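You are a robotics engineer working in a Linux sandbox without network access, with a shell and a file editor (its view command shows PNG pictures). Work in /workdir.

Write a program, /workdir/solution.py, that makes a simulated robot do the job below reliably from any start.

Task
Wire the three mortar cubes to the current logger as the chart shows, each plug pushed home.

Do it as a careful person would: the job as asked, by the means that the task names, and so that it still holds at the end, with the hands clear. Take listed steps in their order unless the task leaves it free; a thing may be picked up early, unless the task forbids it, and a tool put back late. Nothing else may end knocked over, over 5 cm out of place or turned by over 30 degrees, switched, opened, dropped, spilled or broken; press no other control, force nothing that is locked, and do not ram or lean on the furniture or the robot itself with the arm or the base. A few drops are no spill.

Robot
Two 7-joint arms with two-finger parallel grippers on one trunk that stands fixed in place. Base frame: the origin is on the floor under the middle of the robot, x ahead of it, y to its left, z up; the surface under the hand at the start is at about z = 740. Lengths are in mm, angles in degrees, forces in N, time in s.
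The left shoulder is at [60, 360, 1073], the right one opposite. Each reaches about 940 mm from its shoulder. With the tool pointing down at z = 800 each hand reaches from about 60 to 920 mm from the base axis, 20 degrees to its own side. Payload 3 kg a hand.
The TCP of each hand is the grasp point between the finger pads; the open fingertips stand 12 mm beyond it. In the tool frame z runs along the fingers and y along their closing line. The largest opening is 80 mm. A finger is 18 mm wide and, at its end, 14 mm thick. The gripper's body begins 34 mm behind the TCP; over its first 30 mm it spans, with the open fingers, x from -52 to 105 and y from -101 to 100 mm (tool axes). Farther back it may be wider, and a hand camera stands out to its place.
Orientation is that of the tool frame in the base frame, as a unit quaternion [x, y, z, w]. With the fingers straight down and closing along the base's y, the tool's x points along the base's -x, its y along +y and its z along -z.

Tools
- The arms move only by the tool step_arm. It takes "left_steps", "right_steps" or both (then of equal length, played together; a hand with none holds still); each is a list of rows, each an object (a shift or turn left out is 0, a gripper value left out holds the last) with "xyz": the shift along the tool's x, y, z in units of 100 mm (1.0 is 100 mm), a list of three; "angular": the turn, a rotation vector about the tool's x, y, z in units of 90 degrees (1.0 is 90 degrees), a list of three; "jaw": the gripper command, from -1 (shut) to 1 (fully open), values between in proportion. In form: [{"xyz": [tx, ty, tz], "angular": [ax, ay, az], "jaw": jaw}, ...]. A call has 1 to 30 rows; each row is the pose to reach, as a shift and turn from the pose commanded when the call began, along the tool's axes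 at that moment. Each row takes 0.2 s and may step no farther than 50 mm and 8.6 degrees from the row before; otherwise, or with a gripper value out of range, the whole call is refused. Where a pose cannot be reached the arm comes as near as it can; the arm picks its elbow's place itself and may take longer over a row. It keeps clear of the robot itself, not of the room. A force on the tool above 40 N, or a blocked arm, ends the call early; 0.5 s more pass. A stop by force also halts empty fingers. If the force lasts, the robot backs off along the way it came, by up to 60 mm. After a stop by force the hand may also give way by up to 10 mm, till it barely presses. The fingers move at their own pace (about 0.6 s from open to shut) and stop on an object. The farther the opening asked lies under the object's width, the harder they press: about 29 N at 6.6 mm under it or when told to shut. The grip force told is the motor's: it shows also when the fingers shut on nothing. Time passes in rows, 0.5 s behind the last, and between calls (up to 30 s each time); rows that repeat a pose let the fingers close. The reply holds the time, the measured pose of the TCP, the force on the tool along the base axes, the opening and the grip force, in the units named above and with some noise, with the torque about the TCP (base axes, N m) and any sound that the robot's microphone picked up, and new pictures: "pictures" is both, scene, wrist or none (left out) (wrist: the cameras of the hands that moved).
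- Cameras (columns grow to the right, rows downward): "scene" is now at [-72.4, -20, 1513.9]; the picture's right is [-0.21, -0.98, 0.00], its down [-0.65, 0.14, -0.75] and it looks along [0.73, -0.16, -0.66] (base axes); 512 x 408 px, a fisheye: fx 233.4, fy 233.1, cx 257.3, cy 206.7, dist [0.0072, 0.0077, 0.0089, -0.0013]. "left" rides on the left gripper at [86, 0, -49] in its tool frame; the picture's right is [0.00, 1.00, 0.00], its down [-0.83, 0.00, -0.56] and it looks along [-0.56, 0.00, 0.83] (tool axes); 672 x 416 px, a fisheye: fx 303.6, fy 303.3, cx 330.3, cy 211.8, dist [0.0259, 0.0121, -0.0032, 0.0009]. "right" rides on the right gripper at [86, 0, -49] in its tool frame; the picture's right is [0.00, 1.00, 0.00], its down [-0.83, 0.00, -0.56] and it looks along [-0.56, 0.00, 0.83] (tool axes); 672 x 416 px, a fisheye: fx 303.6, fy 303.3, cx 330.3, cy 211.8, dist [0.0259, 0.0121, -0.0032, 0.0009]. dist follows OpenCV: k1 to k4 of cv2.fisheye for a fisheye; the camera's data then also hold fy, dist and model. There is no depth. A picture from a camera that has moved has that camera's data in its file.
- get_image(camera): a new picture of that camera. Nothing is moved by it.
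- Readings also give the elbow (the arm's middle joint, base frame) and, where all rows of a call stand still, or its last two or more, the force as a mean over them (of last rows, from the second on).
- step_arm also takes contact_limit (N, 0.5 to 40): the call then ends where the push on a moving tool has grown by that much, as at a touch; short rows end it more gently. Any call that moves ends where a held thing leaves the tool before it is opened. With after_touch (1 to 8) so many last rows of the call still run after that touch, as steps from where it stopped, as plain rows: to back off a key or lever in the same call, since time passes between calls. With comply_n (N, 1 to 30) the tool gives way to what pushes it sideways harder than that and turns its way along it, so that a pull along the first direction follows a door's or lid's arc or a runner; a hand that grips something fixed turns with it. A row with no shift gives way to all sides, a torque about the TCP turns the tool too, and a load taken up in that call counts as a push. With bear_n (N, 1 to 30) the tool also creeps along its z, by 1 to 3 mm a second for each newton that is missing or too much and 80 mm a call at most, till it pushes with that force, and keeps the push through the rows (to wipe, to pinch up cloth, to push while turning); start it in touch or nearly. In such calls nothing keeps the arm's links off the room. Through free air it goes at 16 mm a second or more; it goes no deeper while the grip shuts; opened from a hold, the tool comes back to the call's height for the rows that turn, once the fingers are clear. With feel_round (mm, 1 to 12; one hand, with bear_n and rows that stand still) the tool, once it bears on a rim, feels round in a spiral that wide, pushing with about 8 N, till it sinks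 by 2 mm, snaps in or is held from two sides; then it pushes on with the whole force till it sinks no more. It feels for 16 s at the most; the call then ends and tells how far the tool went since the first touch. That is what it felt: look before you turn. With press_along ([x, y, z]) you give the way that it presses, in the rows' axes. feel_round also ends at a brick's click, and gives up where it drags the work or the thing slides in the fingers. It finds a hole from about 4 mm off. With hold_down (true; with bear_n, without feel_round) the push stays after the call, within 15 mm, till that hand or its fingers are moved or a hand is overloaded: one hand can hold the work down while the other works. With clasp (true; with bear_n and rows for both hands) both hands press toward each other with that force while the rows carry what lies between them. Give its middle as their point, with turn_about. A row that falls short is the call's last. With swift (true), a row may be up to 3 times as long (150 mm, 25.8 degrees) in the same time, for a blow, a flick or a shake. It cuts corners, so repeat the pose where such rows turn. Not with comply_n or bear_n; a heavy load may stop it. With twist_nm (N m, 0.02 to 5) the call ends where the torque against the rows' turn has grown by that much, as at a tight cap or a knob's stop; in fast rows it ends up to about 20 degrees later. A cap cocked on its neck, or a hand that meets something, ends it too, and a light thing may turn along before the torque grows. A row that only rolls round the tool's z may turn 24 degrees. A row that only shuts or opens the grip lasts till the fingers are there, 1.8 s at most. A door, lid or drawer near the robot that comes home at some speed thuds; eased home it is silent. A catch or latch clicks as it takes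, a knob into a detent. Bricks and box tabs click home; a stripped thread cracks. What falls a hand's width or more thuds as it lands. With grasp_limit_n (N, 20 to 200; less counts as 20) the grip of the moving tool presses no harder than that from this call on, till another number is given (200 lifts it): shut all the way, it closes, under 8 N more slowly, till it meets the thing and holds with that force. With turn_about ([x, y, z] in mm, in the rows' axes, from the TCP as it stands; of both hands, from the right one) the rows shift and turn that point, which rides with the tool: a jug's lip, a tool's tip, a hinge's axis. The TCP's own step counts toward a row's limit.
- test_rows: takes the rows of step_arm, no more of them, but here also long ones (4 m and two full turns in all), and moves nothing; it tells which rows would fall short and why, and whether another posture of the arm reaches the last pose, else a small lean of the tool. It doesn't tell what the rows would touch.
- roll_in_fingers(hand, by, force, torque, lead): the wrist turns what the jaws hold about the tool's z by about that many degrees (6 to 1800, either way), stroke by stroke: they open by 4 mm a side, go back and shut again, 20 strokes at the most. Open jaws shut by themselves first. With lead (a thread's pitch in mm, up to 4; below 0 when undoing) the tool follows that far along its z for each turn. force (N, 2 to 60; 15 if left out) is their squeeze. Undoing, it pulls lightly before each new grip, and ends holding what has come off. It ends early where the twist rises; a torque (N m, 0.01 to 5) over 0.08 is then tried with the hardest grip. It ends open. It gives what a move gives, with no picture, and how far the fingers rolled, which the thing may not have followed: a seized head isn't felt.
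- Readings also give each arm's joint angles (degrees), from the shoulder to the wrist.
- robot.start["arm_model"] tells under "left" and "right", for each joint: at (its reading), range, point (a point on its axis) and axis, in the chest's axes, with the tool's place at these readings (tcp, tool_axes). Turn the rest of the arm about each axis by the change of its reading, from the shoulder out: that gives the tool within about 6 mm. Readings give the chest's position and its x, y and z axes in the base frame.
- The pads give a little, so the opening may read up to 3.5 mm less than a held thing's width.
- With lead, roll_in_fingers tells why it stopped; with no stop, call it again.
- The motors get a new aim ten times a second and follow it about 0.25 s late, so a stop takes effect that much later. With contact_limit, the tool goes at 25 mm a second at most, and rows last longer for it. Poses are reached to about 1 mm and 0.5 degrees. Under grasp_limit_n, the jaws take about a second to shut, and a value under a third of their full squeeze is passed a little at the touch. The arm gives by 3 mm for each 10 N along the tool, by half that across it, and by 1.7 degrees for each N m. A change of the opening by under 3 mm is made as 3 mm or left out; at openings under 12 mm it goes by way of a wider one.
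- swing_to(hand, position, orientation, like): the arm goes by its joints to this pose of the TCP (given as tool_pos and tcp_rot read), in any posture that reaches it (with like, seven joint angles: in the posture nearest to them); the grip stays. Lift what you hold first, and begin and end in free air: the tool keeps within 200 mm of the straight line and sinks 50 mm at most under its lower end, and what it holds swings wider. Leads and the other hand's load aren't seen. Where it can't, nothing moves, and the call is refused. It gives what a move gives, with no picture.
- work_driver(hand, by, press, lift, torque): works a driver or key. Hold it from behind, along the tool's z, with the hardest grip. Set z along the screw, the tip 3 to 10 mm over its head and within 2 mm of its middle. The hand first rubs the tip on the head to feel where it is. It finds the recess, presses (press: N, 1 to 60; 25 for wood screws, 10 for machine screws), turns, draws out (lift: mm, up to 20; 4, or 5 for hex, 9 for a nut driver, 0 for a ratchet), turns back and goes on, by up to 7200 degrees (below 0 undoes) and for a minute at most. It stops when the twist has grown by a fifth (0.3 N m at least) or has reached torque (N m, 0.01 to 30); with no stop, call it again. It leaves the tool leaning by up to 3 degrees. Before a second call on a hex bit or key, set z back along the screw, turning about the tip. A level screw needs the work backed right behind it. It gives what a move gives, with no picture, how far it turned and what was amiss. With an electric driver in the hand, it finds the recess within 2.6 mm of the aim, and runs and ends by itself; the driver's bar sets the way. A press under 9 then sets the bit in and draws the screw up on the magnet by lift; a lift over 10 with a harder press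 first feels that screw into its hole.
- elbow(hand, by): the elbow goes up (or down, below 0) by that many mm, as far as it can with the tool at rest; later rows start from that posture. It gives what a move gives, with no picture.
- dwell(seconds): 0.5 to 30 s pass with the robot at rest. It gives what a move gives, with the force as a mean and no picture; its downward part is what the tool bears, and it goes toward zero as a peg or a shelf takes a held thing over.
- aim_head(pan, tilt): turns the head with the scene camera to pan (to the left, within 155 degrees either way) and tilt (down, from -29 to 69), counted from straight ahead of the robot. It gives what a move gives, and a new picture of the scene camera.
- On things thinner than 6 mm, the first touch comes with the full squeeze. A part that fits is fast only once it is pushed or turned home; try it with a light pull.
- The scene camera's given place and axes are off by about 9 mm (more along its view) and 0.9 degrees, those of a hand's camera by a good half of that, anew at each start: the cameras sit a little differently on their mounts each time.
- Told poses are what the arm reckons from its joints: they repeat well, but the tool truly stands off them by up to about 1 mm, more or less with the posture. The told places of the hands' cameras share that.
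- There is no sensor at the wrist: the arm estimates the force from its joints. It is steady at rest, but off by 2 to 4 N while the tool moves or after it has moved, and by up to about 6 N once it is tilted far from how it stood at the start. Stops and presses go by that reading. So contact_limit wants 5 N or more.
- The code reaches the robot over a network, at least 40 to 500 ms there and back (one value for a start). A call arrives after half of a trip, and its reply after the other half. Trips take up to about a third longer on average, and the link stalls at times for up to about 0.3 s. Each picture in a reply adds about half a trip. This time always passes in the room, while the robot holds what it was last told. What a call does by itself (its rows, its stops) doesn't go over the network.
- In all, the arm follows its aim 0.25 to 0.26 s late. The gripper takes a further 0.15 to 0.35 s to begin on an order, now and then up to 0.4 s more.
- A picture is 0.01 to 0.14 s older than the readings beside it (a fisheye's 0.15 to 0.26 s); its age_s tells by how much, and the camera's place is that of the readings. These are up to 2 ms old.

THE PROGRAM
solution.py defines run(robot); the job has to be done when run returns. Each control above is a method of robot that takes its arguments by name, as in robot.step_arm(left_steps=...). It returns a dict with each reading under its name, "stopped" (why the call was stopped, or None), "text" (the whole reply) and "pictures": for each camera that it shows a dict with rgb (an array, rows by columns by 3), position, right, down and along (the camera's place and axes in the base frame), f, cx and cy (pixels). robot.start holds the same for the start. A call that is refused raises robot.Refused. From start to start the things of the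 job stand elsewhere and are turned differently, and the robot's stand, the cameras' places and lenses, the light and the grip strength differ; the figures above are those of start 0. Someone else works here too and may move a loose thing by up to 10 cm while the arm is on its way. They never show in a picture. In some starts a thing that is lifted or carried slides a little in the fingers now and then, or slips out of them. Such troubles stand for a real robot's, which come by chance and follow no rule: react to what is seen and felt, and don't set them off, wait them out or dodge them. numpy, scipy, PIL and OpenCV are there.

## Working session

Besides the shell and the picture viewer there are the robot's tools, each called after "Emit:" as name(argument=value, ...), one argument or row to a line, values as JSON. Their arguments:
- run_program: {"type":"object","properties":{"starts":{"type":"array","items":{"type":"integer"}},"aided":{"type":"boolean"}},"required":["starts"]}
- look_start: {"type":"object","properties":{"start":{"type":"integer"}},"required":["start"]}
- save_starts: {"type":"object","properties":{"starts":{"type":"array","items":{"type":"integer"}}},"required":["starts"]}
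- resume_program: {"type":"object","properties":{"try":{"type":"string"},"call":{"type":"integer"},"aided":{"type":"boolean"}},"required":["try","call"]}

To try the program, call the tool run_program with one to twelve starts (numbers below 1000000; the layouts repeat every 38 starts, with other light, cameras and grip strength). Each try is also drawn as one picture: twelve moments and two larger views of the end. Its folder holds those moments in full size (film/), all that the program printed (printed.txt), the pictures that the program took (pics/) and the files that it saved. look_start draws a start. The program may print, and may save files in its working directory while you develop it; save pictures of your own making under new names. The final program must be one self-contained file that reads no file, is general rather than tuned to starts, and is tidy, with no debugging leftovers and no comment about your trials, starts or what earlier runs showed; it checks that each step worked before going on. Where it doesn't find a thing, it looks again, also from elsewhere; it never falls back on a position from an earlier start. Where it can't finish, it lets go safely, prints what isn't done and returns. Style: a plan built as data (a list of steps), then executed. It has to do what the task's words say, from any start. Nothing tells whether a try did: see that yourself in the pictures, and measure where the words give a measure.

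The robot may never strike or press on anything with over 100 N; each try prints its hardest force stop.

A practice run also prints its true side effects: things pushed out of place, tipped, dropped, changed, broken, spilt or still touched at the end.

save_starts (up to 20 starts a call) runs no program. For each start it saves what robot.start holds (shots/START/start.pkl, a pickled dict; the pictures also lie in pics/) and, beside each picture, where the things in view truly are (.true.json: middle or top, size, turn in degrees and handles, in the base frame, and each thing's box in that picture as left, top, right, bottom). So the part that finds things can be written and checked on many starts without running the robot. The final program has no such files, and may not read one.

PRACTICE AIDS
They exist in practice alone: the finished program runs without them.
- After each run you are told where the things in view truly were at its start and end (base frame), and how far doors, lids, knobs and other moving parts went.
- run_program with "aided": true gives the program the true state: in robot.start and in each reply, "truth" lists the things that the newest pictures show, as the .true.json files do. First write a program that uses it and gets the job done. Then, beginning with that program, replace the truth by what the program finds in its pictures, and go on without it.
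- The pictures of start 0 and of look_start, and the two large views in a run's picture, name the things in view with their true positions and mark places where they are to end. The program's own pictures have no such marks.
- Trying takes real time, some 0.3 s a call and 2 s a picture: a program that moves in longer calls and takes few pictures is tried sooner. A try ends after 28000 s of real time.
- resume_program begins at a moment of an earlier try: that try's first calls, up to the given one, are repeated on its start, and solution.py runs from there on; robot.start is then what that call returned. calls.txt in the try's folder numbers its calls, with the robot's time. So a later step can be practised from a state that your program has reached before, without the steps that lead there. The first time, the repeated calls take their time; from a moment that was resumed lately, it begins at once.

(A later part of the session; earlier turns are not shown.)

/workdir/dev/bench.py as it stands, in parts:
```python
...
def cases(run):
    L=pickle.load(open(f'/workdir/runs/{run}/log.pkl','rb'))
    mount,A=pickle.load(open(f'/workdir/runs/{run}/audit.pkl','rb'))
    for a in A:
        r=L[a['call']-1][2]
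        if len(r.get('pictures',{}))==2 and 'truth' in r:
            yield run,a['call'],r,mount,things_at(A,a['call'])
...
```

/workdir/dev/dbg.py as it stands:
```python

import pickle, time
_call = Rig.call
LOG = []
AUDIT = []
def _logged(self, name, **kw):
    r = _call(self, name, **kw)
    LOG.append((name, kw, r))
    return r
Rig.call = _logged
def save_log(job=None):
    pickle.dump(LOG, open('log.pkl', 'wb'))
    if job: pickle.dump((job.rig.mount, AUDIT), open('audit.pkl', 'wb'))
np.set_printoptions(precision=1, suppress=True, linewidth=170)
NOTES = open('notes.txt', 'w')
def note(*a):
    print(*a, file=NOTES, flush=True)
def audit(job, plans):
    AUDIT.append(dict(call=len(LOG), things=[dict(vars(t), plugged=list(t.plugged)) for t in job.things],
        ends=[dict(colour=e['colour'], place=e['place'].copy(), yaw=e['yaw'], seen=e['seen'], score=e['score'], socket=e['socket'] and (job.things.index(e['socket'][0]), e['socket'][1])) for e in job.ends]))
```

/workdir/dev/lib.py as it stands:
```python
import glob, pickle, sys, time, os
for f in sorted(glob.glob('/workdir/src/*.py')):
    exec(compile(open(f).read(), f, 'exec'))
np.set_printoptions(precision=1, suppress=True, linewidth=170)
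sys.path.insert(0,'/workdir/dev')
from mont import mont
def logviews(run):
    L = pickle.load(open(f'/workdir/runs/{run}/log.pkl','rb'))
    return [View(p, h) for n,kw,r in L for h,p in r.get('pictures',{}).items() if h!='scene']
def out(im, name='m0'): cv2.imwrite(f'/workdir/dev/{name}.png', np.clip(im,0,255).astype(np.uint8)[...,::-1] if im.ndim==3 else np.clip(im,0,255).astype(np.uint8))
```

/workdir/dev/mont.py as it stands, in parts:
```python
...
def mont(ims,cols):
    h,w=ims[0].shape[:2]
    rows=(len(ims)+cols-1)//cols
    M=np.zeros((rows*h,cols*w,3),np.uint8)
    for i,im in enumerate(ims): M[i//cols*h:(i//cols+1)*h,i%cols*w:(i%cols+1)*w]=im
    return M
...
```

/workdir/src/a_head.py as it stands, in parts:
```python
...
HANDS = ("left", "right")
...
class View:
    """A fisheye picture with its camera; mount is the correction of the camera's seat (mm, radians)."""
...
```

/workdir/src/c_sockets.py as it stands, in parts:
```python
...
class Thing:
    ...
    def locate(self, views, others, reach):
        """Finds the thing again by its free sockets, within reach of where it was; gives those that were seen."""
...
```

View /workdir/dev/m0.png

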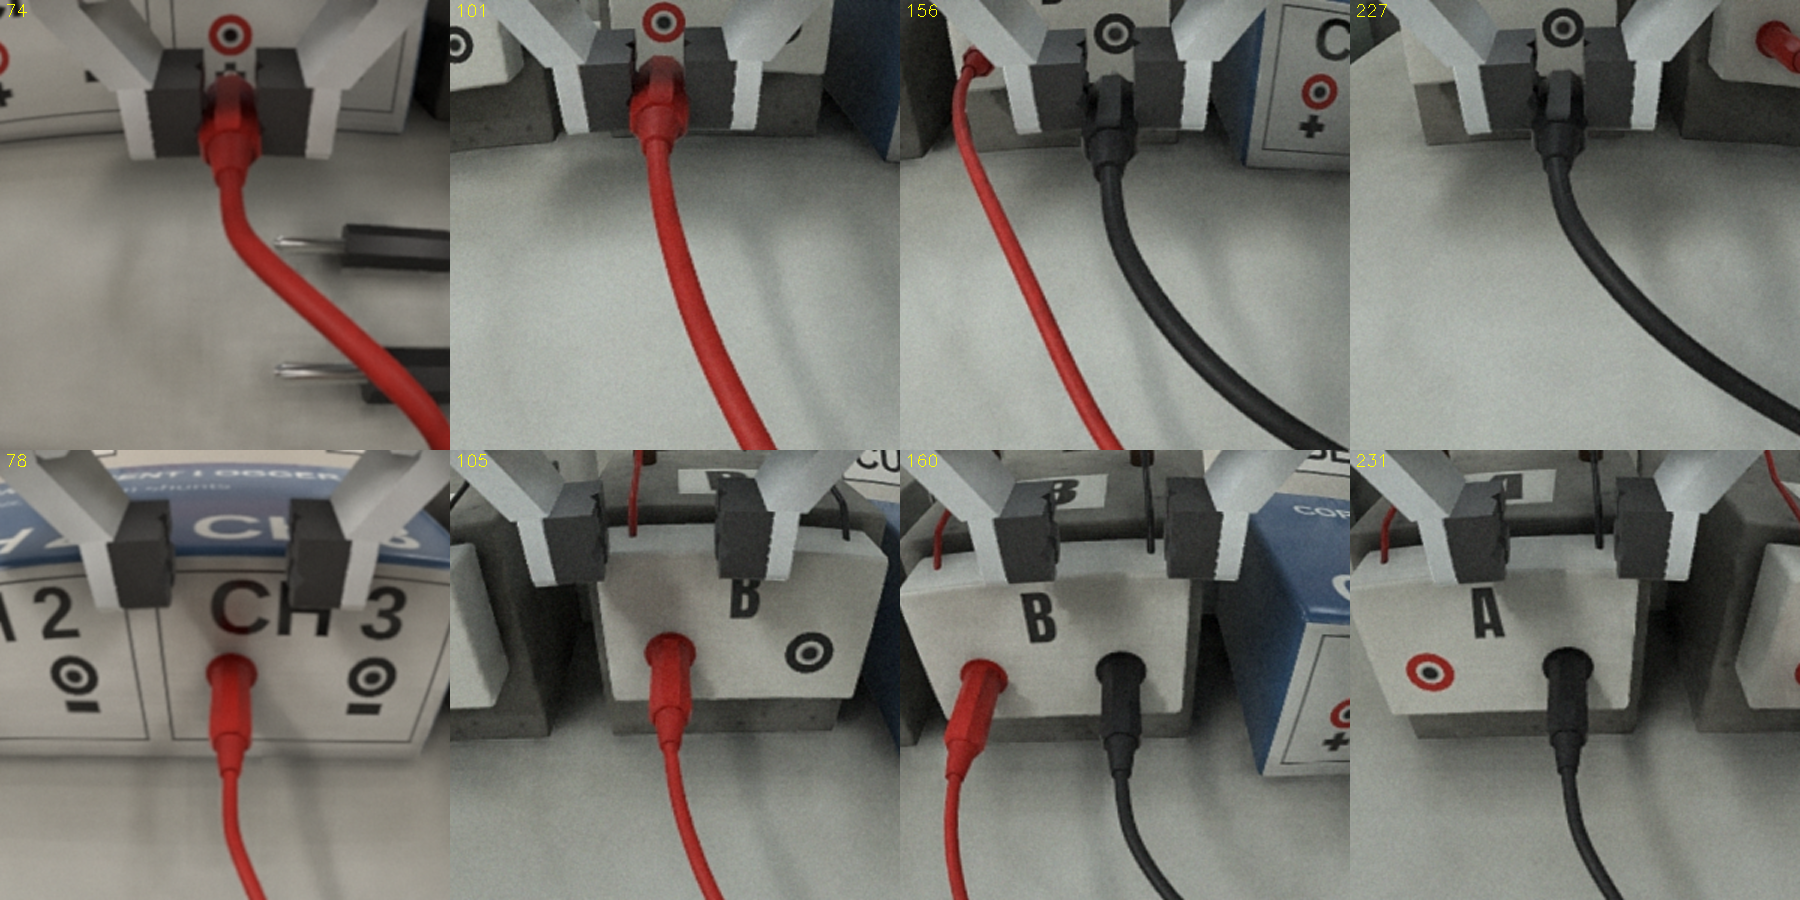

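```bash
cd /workdir/dev && cat > t11.py <<'E'
from bench import *
for run in ['009_start0','009_start5','009_start7','009_start10']:
    for case in list(cases(run))[1::5]:
        run,call,r,mount,things=case
        vs=[View(r['pictures'][h],h,mount[h]) for h in HANDS]
        t0=time.process_time(); n=[len(v.rings) for v in vs]; t1=time.process_time()
        s=''
        for t in things:
            m=t.middle.copy(); y=t.yaw; free=sum(not p for p in t.plugged)
            seen=t.locate(vs,[o for o in things if o is not t],135)
            s+=f' | {len(seen)}/{free} {(t.middle-m)[:2]} {t.yaw-y:.1f}'
        print(run,call,n,round(t1-t0,1),s)
E
python3 t11.py
```

```text
009_start0 39 [10, 8] 0.4  | 6/6 [-1.8 -0.1] -0.2 | 2/2 [-1.3 -0.2] 0.0 | 2/2 [-1.5 -0.1] -0.0 | 2/2 [ 0.3 -0.6] -0.3
009_start0 107 [11, 8] 0.4  | 5/5 [-1.9 -0.5] -1.0 | 2/2 [-1.6 -0.6] -0.1 | 1/1 [-2.  -0.3] 0.0 | 2/2 [ 0.4 -0.7] -0.3
009_start0 175 [9, 8] 0.4  | 4/4 [-5.  0.] -1.0 | 2/2 [-1.2  0. ] 0.1 | 0/0 [0. 0.] 0.0 | 1/1 [ 1.8 -0.5] 0.0
009_start0 236 [10, 7] 0.4  | 2/2 [-5.6 -0.2] -1.1 | 1/1 [-2.5  0.4] 0.0 | 0/0 [0. 0.] 0.0 | 1/1 [1.5 0.3] 0.0
009_start0 291 [12, 8] 0.3  | 2/2 [-3.4 -1. ] -0.9 | 0/1 [0. 0.] 0.0 | 0/0 [0. 0.] 0.0 | 1/1 [ 1.4 -0.2] 0.0
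009_start5 69 [8, 9] 0.3  | 6/6 [ 0.1 -0.7] 0.2 | 1/2 [-0.6 -1. ] 0.0 | 2/2 [ 0.5 -0.8] 0.1 | 2/2 [ 0.  -1.2] 0.1
009_start5 137 [9, 8] 0.3  | 4/4 [ 1.7 -0.1] -0.6 | 1/2 [-1.7 -1.3] 0.0 | 1/1 [-2.4 -0.8] 0.0 | 2/2 [-0.6 -2. ] -0.2
009_start7 64 [8, 7] 0.3  | 6/6 [-0.8 -1.2] -0.2 | 1/2 [-1.5 -1.2] 0.0 | 2/2 [-0.9 -1. ] 0.0 | 2/2 [-0.1 -1.7] -0.2
009_start10 58 [10, 7] 0.3  | 6/6 [-0.3  0.2] -0.4 | 1/2 [1.  0.5] 0.0 | 2/2 [0.8 0.4] 0.1 | 2/2 [-1.   0.1] 0.0
```

```bash
cd /workdir/dev && cat > t12.py <<'E'
from bench import *
case=[c for c in cases('009_start0') if c[1]==291][0]
run,call,r,mount,things=case
ims=[]
for h in HANDS:
    v=View(r['pictures'][h],h,mount[h]); im=cv2.resize(v.rgb,None,fx=1.4,fy=1.4)
    for g in v.rings:
        print(h,g['red'],g['place'],round(g['quality'],2)); cv2.circle(im,tuple(int(1.4*a) for a in g['pixel']),12,(0,255,0),1)
    ims.append(np.ascontiguousarray(im[::-1,::-1]))
out(mont(ims,2))
E
python3 t12.py
```

```text
left False [712.5 296.5 795.2] 0.94
left True [712.2 -53.9 776.7] 0.92
left True [712.9  40.3 775.2] 0.94
left False [712.6 123.7 794.1] 0.85
left True [708.6 166.6 799.7] 0.88
left False [713.8  -4.7 772.8] 0.88
left False [718.3 257.7 785.6] 0.88
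left False [ 721.3 -107.6  761.5] 0.9
left False [738.4  38.2 808.8] 0.82
left False [781.6 171.6 860.7] 0.83
left False [879.9 204.1 795.2] 0.86
left False [ 794.4 -155.4  841.2] 0.82
right True [ 715.9 -270.7  791.3] 0.96
right False [714.5 -48.7 771.9] 0.93
right False [ 718.9 -188.5  763.3] 0.86
right False [ 726.7 -321.6  773.8] 0.91
right True [ 718.9 -142.3  763.4] 0.91
right False [ 838.  -337.1  814.8] 0.87
right True [ 902.7 -269.5  776.2] 0.83
right False [726.8 -83.8 750.4] 0.89
```

View /workdir/dev/m0.png

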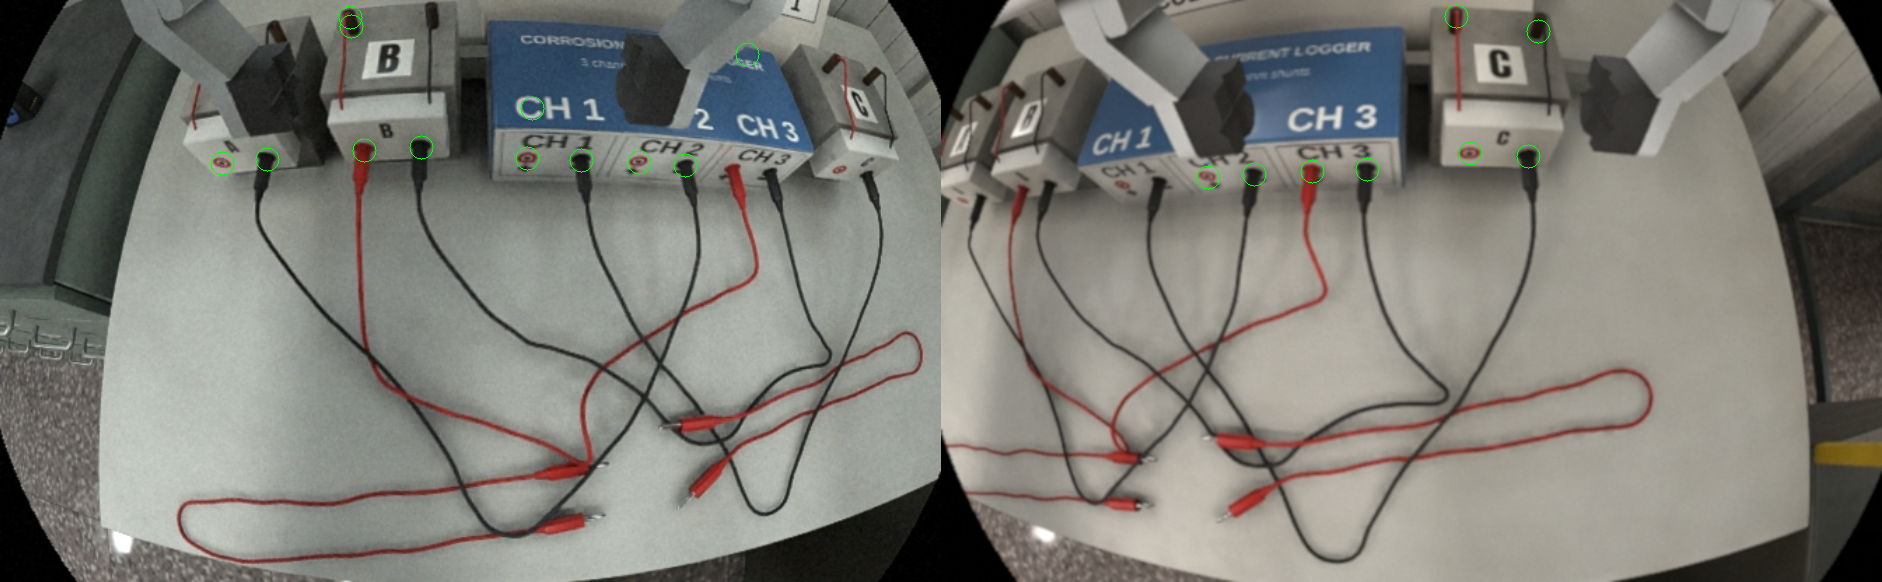

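```bash
cd /workdir; wc -l src/*.py dev/dbg.py; cat build.sh; cat src/a_head.py src/b_rig.py
```

```text
  120 src/a_head.py
  163 src/b_rig.py
  220 src/c_sockets.py
  212 src/d_plugs.py
  119 src/f_grips.py
  478 src/g_job.py
   72 src/h_plan.py
   23 dev/dbg.py
 1407 total
#!/bin/sh
cd /workdir && cat src/*.py dev/dbg.py > solution.py && python3 -m py_compile solution.py
import collections
import contextlib
import functools
import itertools
import math

import cv2
import numpy as np
from scipy import ndimage, optimize
from scipy.spatial.transform import Rotation

HANDS = ("left", "right")
SIDE = {"left": 1.0, "right": -1.0}
TABLE_Z = 740.0
UP = np.array([0.0, 0.0, 1.0])


class Setback(Exception):
    """Something that kept a step from being done this time."""


# ---------------------------------------------------------------- geometry

def unit(v):
    v = np.asarray(v, float)
    return v / np.maximum(np.linalg.norm(v, axis=-1, keepdims=True), 1e-9)


def heading(yaw):
    """The level direction that is turned by yaw degrees from the base's x."""
    return np.array([math.cos(math.radians(yaw)), math.sin(math.radians(yaw)), 0.0])


def yaw_of(v):
    return math.degrees(math.atan2(v[1], v[0]))


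def wrap(angle):
    return (angle + 180.0) % 360.0 - 180.0


def tool_axes(yaw=0.0, tilt=0.0, roll=0.0):
    """Fingers down, facing along yaw with the camera behind; tilt puts the fingertips ahead."""
    return Rotation.from_euler("ZYX", [yaw, -tilt, roll], degrees=True).as_matrix() @ np.diag([-1.0, 1.0, -1.0])


def angles_of(axes):
    yaw, pitch, roll = Rotation.from_matrix(axes @ np.diag([-1.0, 1.0, -1.0])).as_euler("ZYX", degrees=True)
    return np.array([yaw, -pitch, roll])


class View:
    """A fisheye picture with its camera; mount is the correction of the camera's seat (mm, radians)."""

    def __init__(self, data, hand=None, mount=None):
        self.hand = hand
        self.rgb = np.ascontiguousarray(data["rgb"])
        u, _, v = np.linalg.svd(np.array([data["right"], data["down"], data["along"]], float).T)
        self.told = (np.array(data["position"], float), u @ v)
        self.f = np.array([data["f"], data["fy"]], float)
        self.c = np.array([data["cx"], data["cy"]], float)
        self.k = np.array(data["dist"], float)
        self.seat(np.zeros(6) if mount is None else mount)

    def seat(self, mount):
        position, axes = self.told
        self.position = position + axes @ mount[:3]
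        self.axes = axes @ Rotation.from_rotvec(mount[3:]).as_matrix()

    def rings(self):
        return find_rings(self)

    def _stretch(self, angle):
        a = angle * angle
        return 1 + a * (self.k[0] + a * (self.k[1] + a * (self.k[2] + a * self.k[3])))

    def project(self, points):
        q = (np.asarray(points, float) - self.position) @ self.axes
        radius = np.maximum(np.hypot(q[..., 0], q[..., 1]), 1e-9)
        angle = np.arctan2(radius, q[..., 2])
        return q[..., :2] * (angle * self._stretch(angle) / radius)[..., None] * self.f + self.c

    def ray(self, pixels):
        m = (np.asarray(pixels, float) - self.c) / self.f
        bent = np.maximum(np.linalg.norm(m, axis=-1), 1e-9)
        angle = bent
        for _ in range(8):
            angle = bent / self._stretch(angle)
        return np.concatenate([m * (np.sin(angle) / bent)[..., None], np.cos(angle)[..., None]], -1) @ self.axes.T

    def meet(self, pixels, point, normal):
        """Where the pixels' rays meet a plane."""
        rays = self.ray(pixels)
        return self.position + rays * (((point - self.position) @ normal) / (rays @ normal))[..., None]

    def inside(self, pixels, margin=2.0):
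        height, width = self.rgb.shape[:2]
        x, y = pixels[..., 0], pixels[..., 1]
        in_circle = np.hypot(x - self.c[0], y - self.c[1]) < 0.5 * width - 12.0
        return in_circle & (x > margin) & (y > margin) & (x < width - 1 - margin) & (y < height - 1 - margin)

    def behind_fingers(self, points):
        """Whether points lie in the part of the picture that the hand's own fingers can cover."""
        pixels = self.project(points) - self.c
        aside = np.abs(pixels[..., 0])
        return (pixels[..., 1] > 78.0 + 1.4 * np.maximum(aside - 190.0, 0.0))

    def sample(self, points):
        """The colours seen at a 2-D array of points, and which of the points are in the picture."""
        pixels = self.project(points).astype(np.float32)
        colours = cv2.remap(self.rgb.astype(np.float32), pixels[..., 0], pixels[..., 1], cv2.INTER_LINEAR,
                            borderMode=cv2.BORDER_REPLICATE)
        return colours, self.inside(pixels)


def grid(origin, row_step, column_step, rows, columns):
    return (np.asarray(origin, float) + np.arange(rows)[:, None, None] * np.asarray(row_step, float)
            + np.arange(columns)[None, :, None] * np.asarray(column_step, float))


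# ---------------------------------------------------------------- motion

REACH = 711.0                   # from the shoulder to the wrist, a little short of stretched
WRIST_BACK, WRIST_ASIDE = 207.0, 88.0       # the wrist's place behind the TCP and off the tool's axis
WRIST_MIDDLE = -45.0            # of the last joint's range
WRIST_EASY = 150.0              # how far it turns from there without help from the elbow


class Rig:
    """The robot with its latest readings; poses are (position, (yaw, tilt, roll)) in the base frame."""

    def __init__(self, robot):
        self.robot = robot
        self.state = robot.start
        self.mount = {hand: np.zeros(6) for hand in HANDS}
        self.shoulder = {hand: np.add(robot.start["chest position"], robot.start["arm_model"][hand]["point"][1])
                         for hand in HANDS}
        self.aim = {hand: (self.position(hand), self.axes(hand)) for hand in HANDS}

    def call(self, name, **arguments):
        reply = getattr(self.robot, name)(**arguments)
        if "left_tool_pos" in reply:
            self.state = reply
        return reply

    def position(self, hand):
        return np.array(self.state[hand + "_tool_pos"], float)

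    def axes(self, hand):
        return Rotation.from_quat(self.state[hand + "_tcp_rot"]).as_matrix()

    def bearing(self, hand, position):
        return yaw_of(position - self.shoulder[hand])

    def angles(self, hand):
        """The commanded yaw, tilt and roll, with the yaw counted as far round as the wrist has turned."""
        position, axes = self.aim[hand]
        angles = angles_of(axes)
        turned = self.bearing(hand, position) + SIDE[hand] * self.state[hand + "_joint angles"][6]
        angles[0] = turned + wrap(angles[0] - turned)
        return angles

    def wrist_yaw(self, hand, position, yaw):
        """The count of a yaw that lies nearest to the wrist's range."""
        middle = self.bearing(hand, position) + SIDE[hand] * WRIST_MIDDLE
        return middle + wrap(yaw - middle)

    def strain(self, hand, position, yaw):
        """By how many degrees the elbow has to help the wrist to this yaw."""
        return max(abs(wrap(yaw - self.bearing(hand, position) - SIDE[hand] * WRIST_MIDDLE)) - WRIST_EASY, 0.0)

    def spare_reach(self, hand, position, angles):
        along = tool_axes(*angles)[:, 2]
        arm = position - WRIST_BACK * along - self.shoulder[hand]
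        wrist = arm - WRIST_ASIDE * unit(arm - (arm @ along) * along)
        return REACH - np.linalg.norm(wrist) - 2.0 * self.strain(hand, position, angles[0])

    def within_reach(self, hand, position, angles):
        """The position, drawn toward the shoulder as far as is needed."""
        short = max(10.0 - self.spare_reach(hand, position, angles), 0.0)
        return position - short * heading(self.bearing(hand, position))

    def width(self, hand):
        return float(self.state[hand + "_gripper_width"])

    def force(self, hand):
        return np.array(self.state[hand + "_contact_force"], float)

    def _poses(self, paths, step):
        """Poses a row apart along the hands' paths, leg by leg together; what is None stays as it was."""
        now = {hand: (self.aim[hand][0], self.angles(hand)) for hand in paths}
        poses = {hand: [] for hand in paths}
        for leg in itertools.zip_longest(*paths.values(), fillvalue=(None, None)):
            goals = {hand: [old if new is None else np.asarray(new, float) for old, new in zip(now[hand], goal)]
                     for hand, goal in zip(paths, leg)}
            count = max(max(1, math.ceil(np.linalg.norm(goals[hand][0] - now[hand][0]) / step),
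                            math.ceil(np.linalg.norm(goals[hand][1] - now[hand][1]) / 7.5)) for hand in paths)
            for hand, share in itertools.product(paths, np.arange(1, count + 1) / count):
                position, angles = (old + share * (new - old) for old, new in zip(now[hand], goals[hand]))
                poses[hand].append((position, tool_axes(*angles)))
            now = goals
        return poses

    def _rows(self, hand, poses, opening):
        position, axes = self.aim[hand]
        rows = [{"xyz": ((goal - position) @ axes / 100.0).tolist(),
                 "angular": (Rotation.from_matrix(axes.T @ turned).as_rotvec(degrees=True) / 90.0).tolist()}
                for goal, turned in poses]
        return rows if opening is None else [dict(row, jaw=opening / 40.0 - 1.0) for row in rows]

    def _follow(self, hand, pose, lost):
        """Keeps track of the commanded pose, which rows count from, leaning on the measured one."""
        position, axes = pose
        share = 1.0 if lost else 0.3 if np.linalg.norm(self.force(hand)) < 5.0 else 0.0
        if share and np.linalg.norm(self.position(hand) - position) > 3.0:
            share = 1.0
        slip = Rotation.from_matrix(axes.T @ self.axes(hand)).as_rotvec()
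        self.aim[hand] = (position + share * (self.position(hand) - position),
                          axes @ Rotation.from_rotvec(share * slip).as_matrix())

    def go(self, paths, step=42.0, opening=None, rest=0, look=False, **options):
        """Moves one or both hands along their paths, then rests for some rows; gives the last reply.

        A move that feels its way may end early; any other has to arrive."""
        poses = self._poses(paths, step)
        count = max(map(len, poses.values())) + rest + (1 if look else 0)
        poses = {hand: some + some[-1:] * (count - len(some)) for hand, some in poses.items()}
        turning = any(turn is not None for path in paths.values() for _, turn in path)
        size = 22 if turning else 30
        at_rest = {hand: self.force(hand) for hand in paths}
        limit = options.pop("contact_limit", None)
        for first in range(0, count, size):
            if limit:
                borne = max(np.linalg.norm(self.force(hand) - at_rest[hand]) for hand in paths)
                options["contact_limit"] = max(limit - float(borne), 5.0)
            part = {hand: some[first:first + size] for hand, some in poses.items()}
            rows = {hand + "_steps": self._rows(hand, some, opening) for hand, some in part.items()}
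            pictures = "wrist" if look and first + size >= count else "none"
            reply = self.call("step_arm", pictures=pictures, **rows, **options)
            astray = any(np.linalg.norm(self.position(hand) - some[-1][0]) > 7.0
                         and np.linalg.norm(self.force(hand)) < 8.0 for hand, some in part.items())
            ended = bool(reply["stopped"]) or astray
            for hand, some in part.items():
                self._follow(hand, some[-1], lost=ended or "bear_n" in options or "out of reach" in reply["text"])
            if ended and not options:
                raise Setback(reply["stopped"] or "a place was out of reach")
            if ended:
                break
        return reply

    def straighten(self, hand):
        """Puts an elbow that has wandered back into the arm's upright plane, with the tool in place."""
        joints, (position, axes) = self.state[hand + "_joint angles"], self.aim[hand]
        if abs(joints[2]) > 15.0:
            first = -SIDE[hand] * self.bearing(hand, position)
            like = [first, 0.0, 0.0, joints[3], 0.0, joints[5], first + SIDE[hand] * float(self.angles(hand)[0])]
            reply = self.call("swing_to", hand=hand, position=position.tolist(), like=like,
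                              orientation=Rotation.from_matrix(axes).as_quat().tolist())
            note(" straighten", hand, joints, self.state[hand + "_joint angles"], self.position(hand) - position, reply["stopped"])
            self._follow(hand, (position, axes), lost=bool(reply["stopped"]))

    def move(self, hand, position=None, angles=None, **options):
        return self.go({hand: [(position, angles)]}, **options)

    def shift(self, hand, by, **options):
        return self.move(hand, self.aim[hand][0] + by, **options)

    def press(self, hand, along, force, rows, **options):
        """Lets the tool creep along a direction till it bears with that force."""
        along = (unit(along) @ self.aim[hand][1]).tolist()
        return self.move(hand, rest=rows - 1, bear_n=force, press_along=along, **options)

    def view(self, hand, reply=None):
        if reply is None or hand not in reply["pictures"]:
            reply = self.call("get_image", camera=hand)
        return View(reply["pictures"][hand], hand, self.mount[hand])

    def look(self, poses, **options):
        """Brings hands to their poses and gives their cameras' views."""
        reply = self.go({hand: [pose] for hand, pose in poses.items()}, look=True, **options)
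        return [self.view(hand, reply) for hand in poses]
```

```bash
cd /workdir; cat src/c_sockets.py
```

```text
# ---------------------------------------------------------------- sockets

RING_EDGES = (2.2, 4.3, 8.0)    # radii of a socket's hole and of its coloured ring
CUBE_WIDTH, CUBE_DEPTH = 100.0, 125.0       # the depth counts from the face of its terminal block
PAIR_GAP = 44.0                 # from a red socket to its black neighbour


def ring_pattern(radius, blur):
    hole, inner, outer = (0.5 + 0.5 * np.tanh((radius - edge) / blur) for edge in RING_EDGES)
    return hole - inner + outer


def fit_ring(view, centre, yaw=0.0):
    """Fits a socket's ring near a point of an upright face; gives its place, colour and the fit's quality."""
    reach = RING_EDGES[2] + 2.5
    across = heading(yaw + 90)
    corners = view.project([centre + reach * (a * across + b * UP) for a in (-1, 1) for b in (-1, 1)])
    if not view.inside(corners).all():
        return None
    (x0, y0), (x1, y1) = corners.min(0).astype(int), corners.max(0).astype(int) + 1
    pixels = np.stack(np.meshgrid(np.arange(x0, x1 + 1), np.arange(y0, y1 + 1)), -1).reshape(-1, 2)
    pixels = pixels[np.linalg.norm(view.meet(pixels, centre, heading(yaw)) - centre, axis=1) < reach]
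    if len(pixels) < 60:
        return None
    colours = view.rgb[pixels[:, 1], pixels[:, 0]].astype(float)
    rays = view.ray(pixels)

    def radii(p):
        middle, normal = centre + p[0] * across + p[1] * UP, heading(yaw + 10 * p[3])
        hits = view.position + rays * (((middle - view.position) @ normal) / (rays @ normal))[:, None]
        return np.linalg.norm(hits - middle, axis=1) / p[2]

    shade = colours[:, 1] - colours[:, 1].mean()
    shade /= shade.std() + 1e-6

    def misfit(p):
        pattern = ring_pattern(radii(p), 0.2 + abs(p[4]))
        pattern = (pattern - pattern.mean()) / (pattern.std() + 1e-6)
        return np.append(pattern - shade, 0.3 * p[3])

    fit = optimize.least_squares(misfit, [0, 0, 1, 0, 0.6], max_nfev=15, xtol=1e-3, ftol=1e-3)
    radius = radii(fit.x)
    band, around = colours[(radius > 5.0) & (radius < 7.3)], colours[radius > 8.8]
    if min(len(band), len(around)) < 5 or not 0.7 < fit.x[2] < 1.4:
        return None
    tint = np.median(band, 0) / np.maximum(np.median(around, 0), 1)
    middle = centre + fit.x[0] * across + fit.x[1] * UP
    return {"view": view, "pixel": view.project(middle), "red": tint[0] > tint[1] + 0.2,
            "place": view.position + (middle - view.position) / fit.x[2],
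            "quality": 1 - np.mean(fit.fun[:-1] ** 2) / 2 if tint[1] < 0.75 else 0.0}


def find_rings(view):
    """All socket rings in a view, sought on upright planes at a series of distances."""
    template = ring_pattern(np.hypot(*np.mgrid[-10:11, -10:11]), 0.9).astype(np.float32)
    found = []
    for distance in 90.0 * 1.13 ** np.arange(15):
        half = int(1.2 * distance)
        origin = np.array([view.position[0] + distance, view.position[1] + half, TABLE_Z + 95])
        points = grid(origin, -UP, (0, -1, 0), 85, 2 * half)
        colours, seen = view.sample(points)
        score = cv2.matchTemplate(np.ascontiguousarray(colours[..., 1]), template, cv2.TM_CCOEFF_NORMED)
        peaks = (score > 0.55) & (score == ndimage.maximum_filter(score, 11)) & seen[10:-10, 10:-10]
        found += [(score[r, c], points[r + 10, c + 10]) for r, c in zip(*np.nonzero(peaks))]
    rings, tried = [], []
    for _, centre in sorted(found, key=lambda item: -item[0])[:80]:
        pixel = view.project(centre)
        if all(np.linalg.norm(pixel - other) > 5 for other in tried):
            tried.append(pixel)
            ring = fit_ring(view, centre)
            if ring and ring["quality"] > 0.8:
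                rings.append(ring)
    return rings


def ring_pairs(rings):
    """Red rings with their black neighbours, placed by the gap between them and by their being level."""
    pairs = []
    for red, black in itertools.product([r for r in rings if r["red"]], [r for r in rings if not r["red"]]):
        gap = red["place"] - black["place"]
        if abs(gap[1] - PAIR_GAP) < 24 and abs(gap[0]) < 45 and abs(gap[2]) < 24:
            view = red["view"]
            rays = view.ray([red["pixel"], black["pixel"]])
            spots = rays / -rays[:, 2:]
            places = view.position + spots * PAIR_GAP / np.linalg.norm(spots[0] - spots[1])
            if 22 < places[0, 2] - TABLE_Z < 78 and abs(wrap(yaw_of(places[0] - places[1]) - 90)) < 55:
                pairs.append({"rings": (red, black), "places": places})
    return pairs


def pair_groups(views):
    """The sightings of each pair of sockets, from left to right, with the nearest sighting first."""
    pairs = [pair for view in views for pair in ring_pairs(view.rings)]
    groups = []
    for pair in sorted(pairs, key=lambda p: np.linalg.norm(p["places"][0] - p["rings"][0]["view"].position)):
        near = [g for g in groups if (np.abs((g[0]["places"] - pair["places"]).mean(0)) < (45, 35, 30)).all()]
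        if near:
            near[0].append(pair)
        else:
            groups.append([pair])
    return sorted(groups, key=lambda group: -group[0]["places"][0, 1])


def adjust(tracks, places, mounts):
    """Fits the rings' places and both cameras' seats to all sightings; each view may be off a little."""
    views = list({id(ring["view"]): ring["view"] for track in tracks for ring in track}.values())
    seen = [[(i, ring["pixel"]) for i, track in enumerate(tracks) for ring in track if ring["view"] is view]
            for view in views]
    seen = [(np.array([i for i, _ in some]), np.array([pixel for _, pixel in some])) for some in seen]
    seat_spread = np.array([4.0] * 3 + [0.007] * 3)
    view_spread = np.array([0.25] * 3 + [0.0006] * 3)
    size = 3 * len(tracks)

    def misfit(x):
        points, seats, slips = x[:size].reshape(-1, 3), x[size:size + 12].reshape(2, 6), x[size + 12:].reshape(-1, 6)
        errors = []
        for view, (numbers, pixels), slip in zip(views, seen, slips):
            view.seat(seats[HANDS.index(view.hand)] * seat_spread + slip * view_spread)
            error = (view.project(points[numbers]) - pixels) / 0.2
            errors.append((error / (1 + np.sum(error ** 2, 1, keepdims=True) / 9) ** 0.25).ravel())
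        return np.concatenate(errors + [x[size:]])

    start = np.concatenate([np.ravel(places)] + [mounts[hand] / seat_spread for hand in HANDS]
                           + [np.zeros(6 * len(views))])
    x = optimize.least_squares(misfit, start, max_nfev=25, ftol=1e-4).x
    misfit(x)
    return x[:size].reshape(-1, 3), dict(zip(HANDS, x[size:size + 12].reshape(2, 6) * seat_spread))


class Thing:
    """A cube or the logger, known by its row of sockets: red, black, red and so on from the left."""

    def __init__(self, places):
        self.middle = places.mean(0)
        self.yaw = yaw_of(places[0] - places[-1]) - 90
        self.offsets = (places - self.middle) @ heading(self.yaw + 90)
        self.plugged = [False] * len(places)
        self.is_logger = len(places) > 2
        self.name = "the logger" if self.is_logger else "a cube"
        self.pushes_due = 5

    def point(self, depth, left, up=0.0):
        return self.middle + depth * heading(self.yaw) + left * heading(self.yaw + 90) + up * UP

    def socket(self, index):
        return self.point(0.0, self.offsets[index])

    def socket_name(self, index):
        return f"channel {index // 2 + 1} of the logger" if self.is_logger else self.name

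    def blocks(self):
        """The room that the thing and its plugs take: (near, far, right, left, top) about its face."""
        body = [(0, 110, -146, 146, 80)] if self.is_logger else [(0, 25, -38, 38, 97), (25, 125, -50, 50, 100),
                                                                 (50, 110, -36, 36, 132)]
        top = self.middle[2] - TABLE_Z + PLUG_RADIUS
        return body + [(-45, 0, left - 6, left + 6, top) for left, used in zip(self.offsets, self.plugged) if used]

    def hulls(self):
        """The corners of what hides the table from a camera."""
        return [np.array([self.point(a, b, TABLE_Z + c - self.middle[2]) for a in (near - 2, far + 300 * (near >= 0))
                          for b in (right - 1, left + 1) for c in (0 if near >= 0 else top - 12, top)])
                for near, far, right, left, top in self.blocks()]

    def gap(self, points):
        """How far points, or the nearest of them, stay from the thing."""
        depth, side = (points - self.middle) @ heading(self.yaw), (points - self.middle) @ heading(self.yaw + 90)
        return min(np.max([near - depth, depth - far, right - side, side - left, points[..., 2] - TABLE_Z - top], 0).min()
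                   for near, far, right, left, top in self.blocks())

    def shows(self, views):
        """Whether the views show most of the sockets where they are thought to be."""
        hits = [any(np.linalg.norm(view.project(self.socket(i)) - ring["pixel"]) < 6 for view in views for ring in view.rings)
                for i in range(len(self.offsets))]
        return np.mean(hits) >= 0.5

    def locate(self, views, others, reach):
        """Finds the thing again by its sockets, within reach of where it was; gives those that were seen."""
        taken = [other.socket(i) for other in others for i in range(len(other.offsets))]
        spots = []
        for view in views:
            for ring in view.rings:
                spot = view.meet(ring["pixel"], self.middle, UP)
                ratio = np.linalg.norm(spot - view.position) / np.linalg.norm(ring["place"] - view.position)
                if abs(ratio - 1) < 0.14 and all(np.linalg.norm(view.project(p) - ring["pixel"]) > 6 for p in taken):
                    spots.append((spot, ring["red"], np.linalg.norm(spot - view.position) ** -2))
        numbers = range(len(self.offsets))
        best, least = [], 0.0
        for (anchor, red, _), i, turn in itertools.product(spots, numbers, np.arange(-36, 37, 2.0)):
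            across = heading(self.yaw + turn + 90)
            middle = anchor - self.offsets[i] * across
            moved = np.linalg.norm(middle - self.middle)
            if red == (i % 2 == 0) and moved < reach:
                hits = [(j, spot, weight) for j in numbers for spot, is_red, weight in spots if is_red == (j % 2 == 0)
                        and np.linalg.norm(spot - middle - self.offsets[j] * across) < (8.0 if self.plugged[j] else 5.0)]
                cost = moved / 150 + abs(turn) / 90 - sum(0.6 if self.plugged[j] else 1.0 for j in {hit[0] for hit in hits})
                if cost < least:
                    best, least = hits, cost
        free = [hit for hit in best if not self.plugged[hit[0]]]
        if free:
            numbers, places, weights = (np.array(column) for column in zip(*free))
            centre, offset = np.average(places, 0, weights), np.average(self.offsets[numbers], 0, weights)
            if len(set(numbers)) > 1:
                self.yaw = yaw_of((weights * (self.offsets[numbers] - offset)) @ (places - centre)) - 90
            self.middle = centre - offset * heading(self.yaw + 90)
        return {hit[0] for hit in best}

    def free(self):
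        return {i for i, used in enumerate(self.plugged) if not used}

    def glare(self, view, index):
        """How light the middle of a socket looks against the face; a plug that is home covers it."""
        column = grid(self.point(0.0, self.offsets[index] + 2.0, 13.0), -0.5 * UP, -heading(self.yaw + 90), 50, 5)
        colours, seen = view.sample(column)
        if not seen.all():
            return math.nan
        shade = colours[..., 1].mean(1)
        shade /= shade[:5].max()
        top = int(np.argmax(shade < 0.6))
        return float(shade[top + 4:top + 26].max()) if shade[top] < 0.6 else 1.0
```

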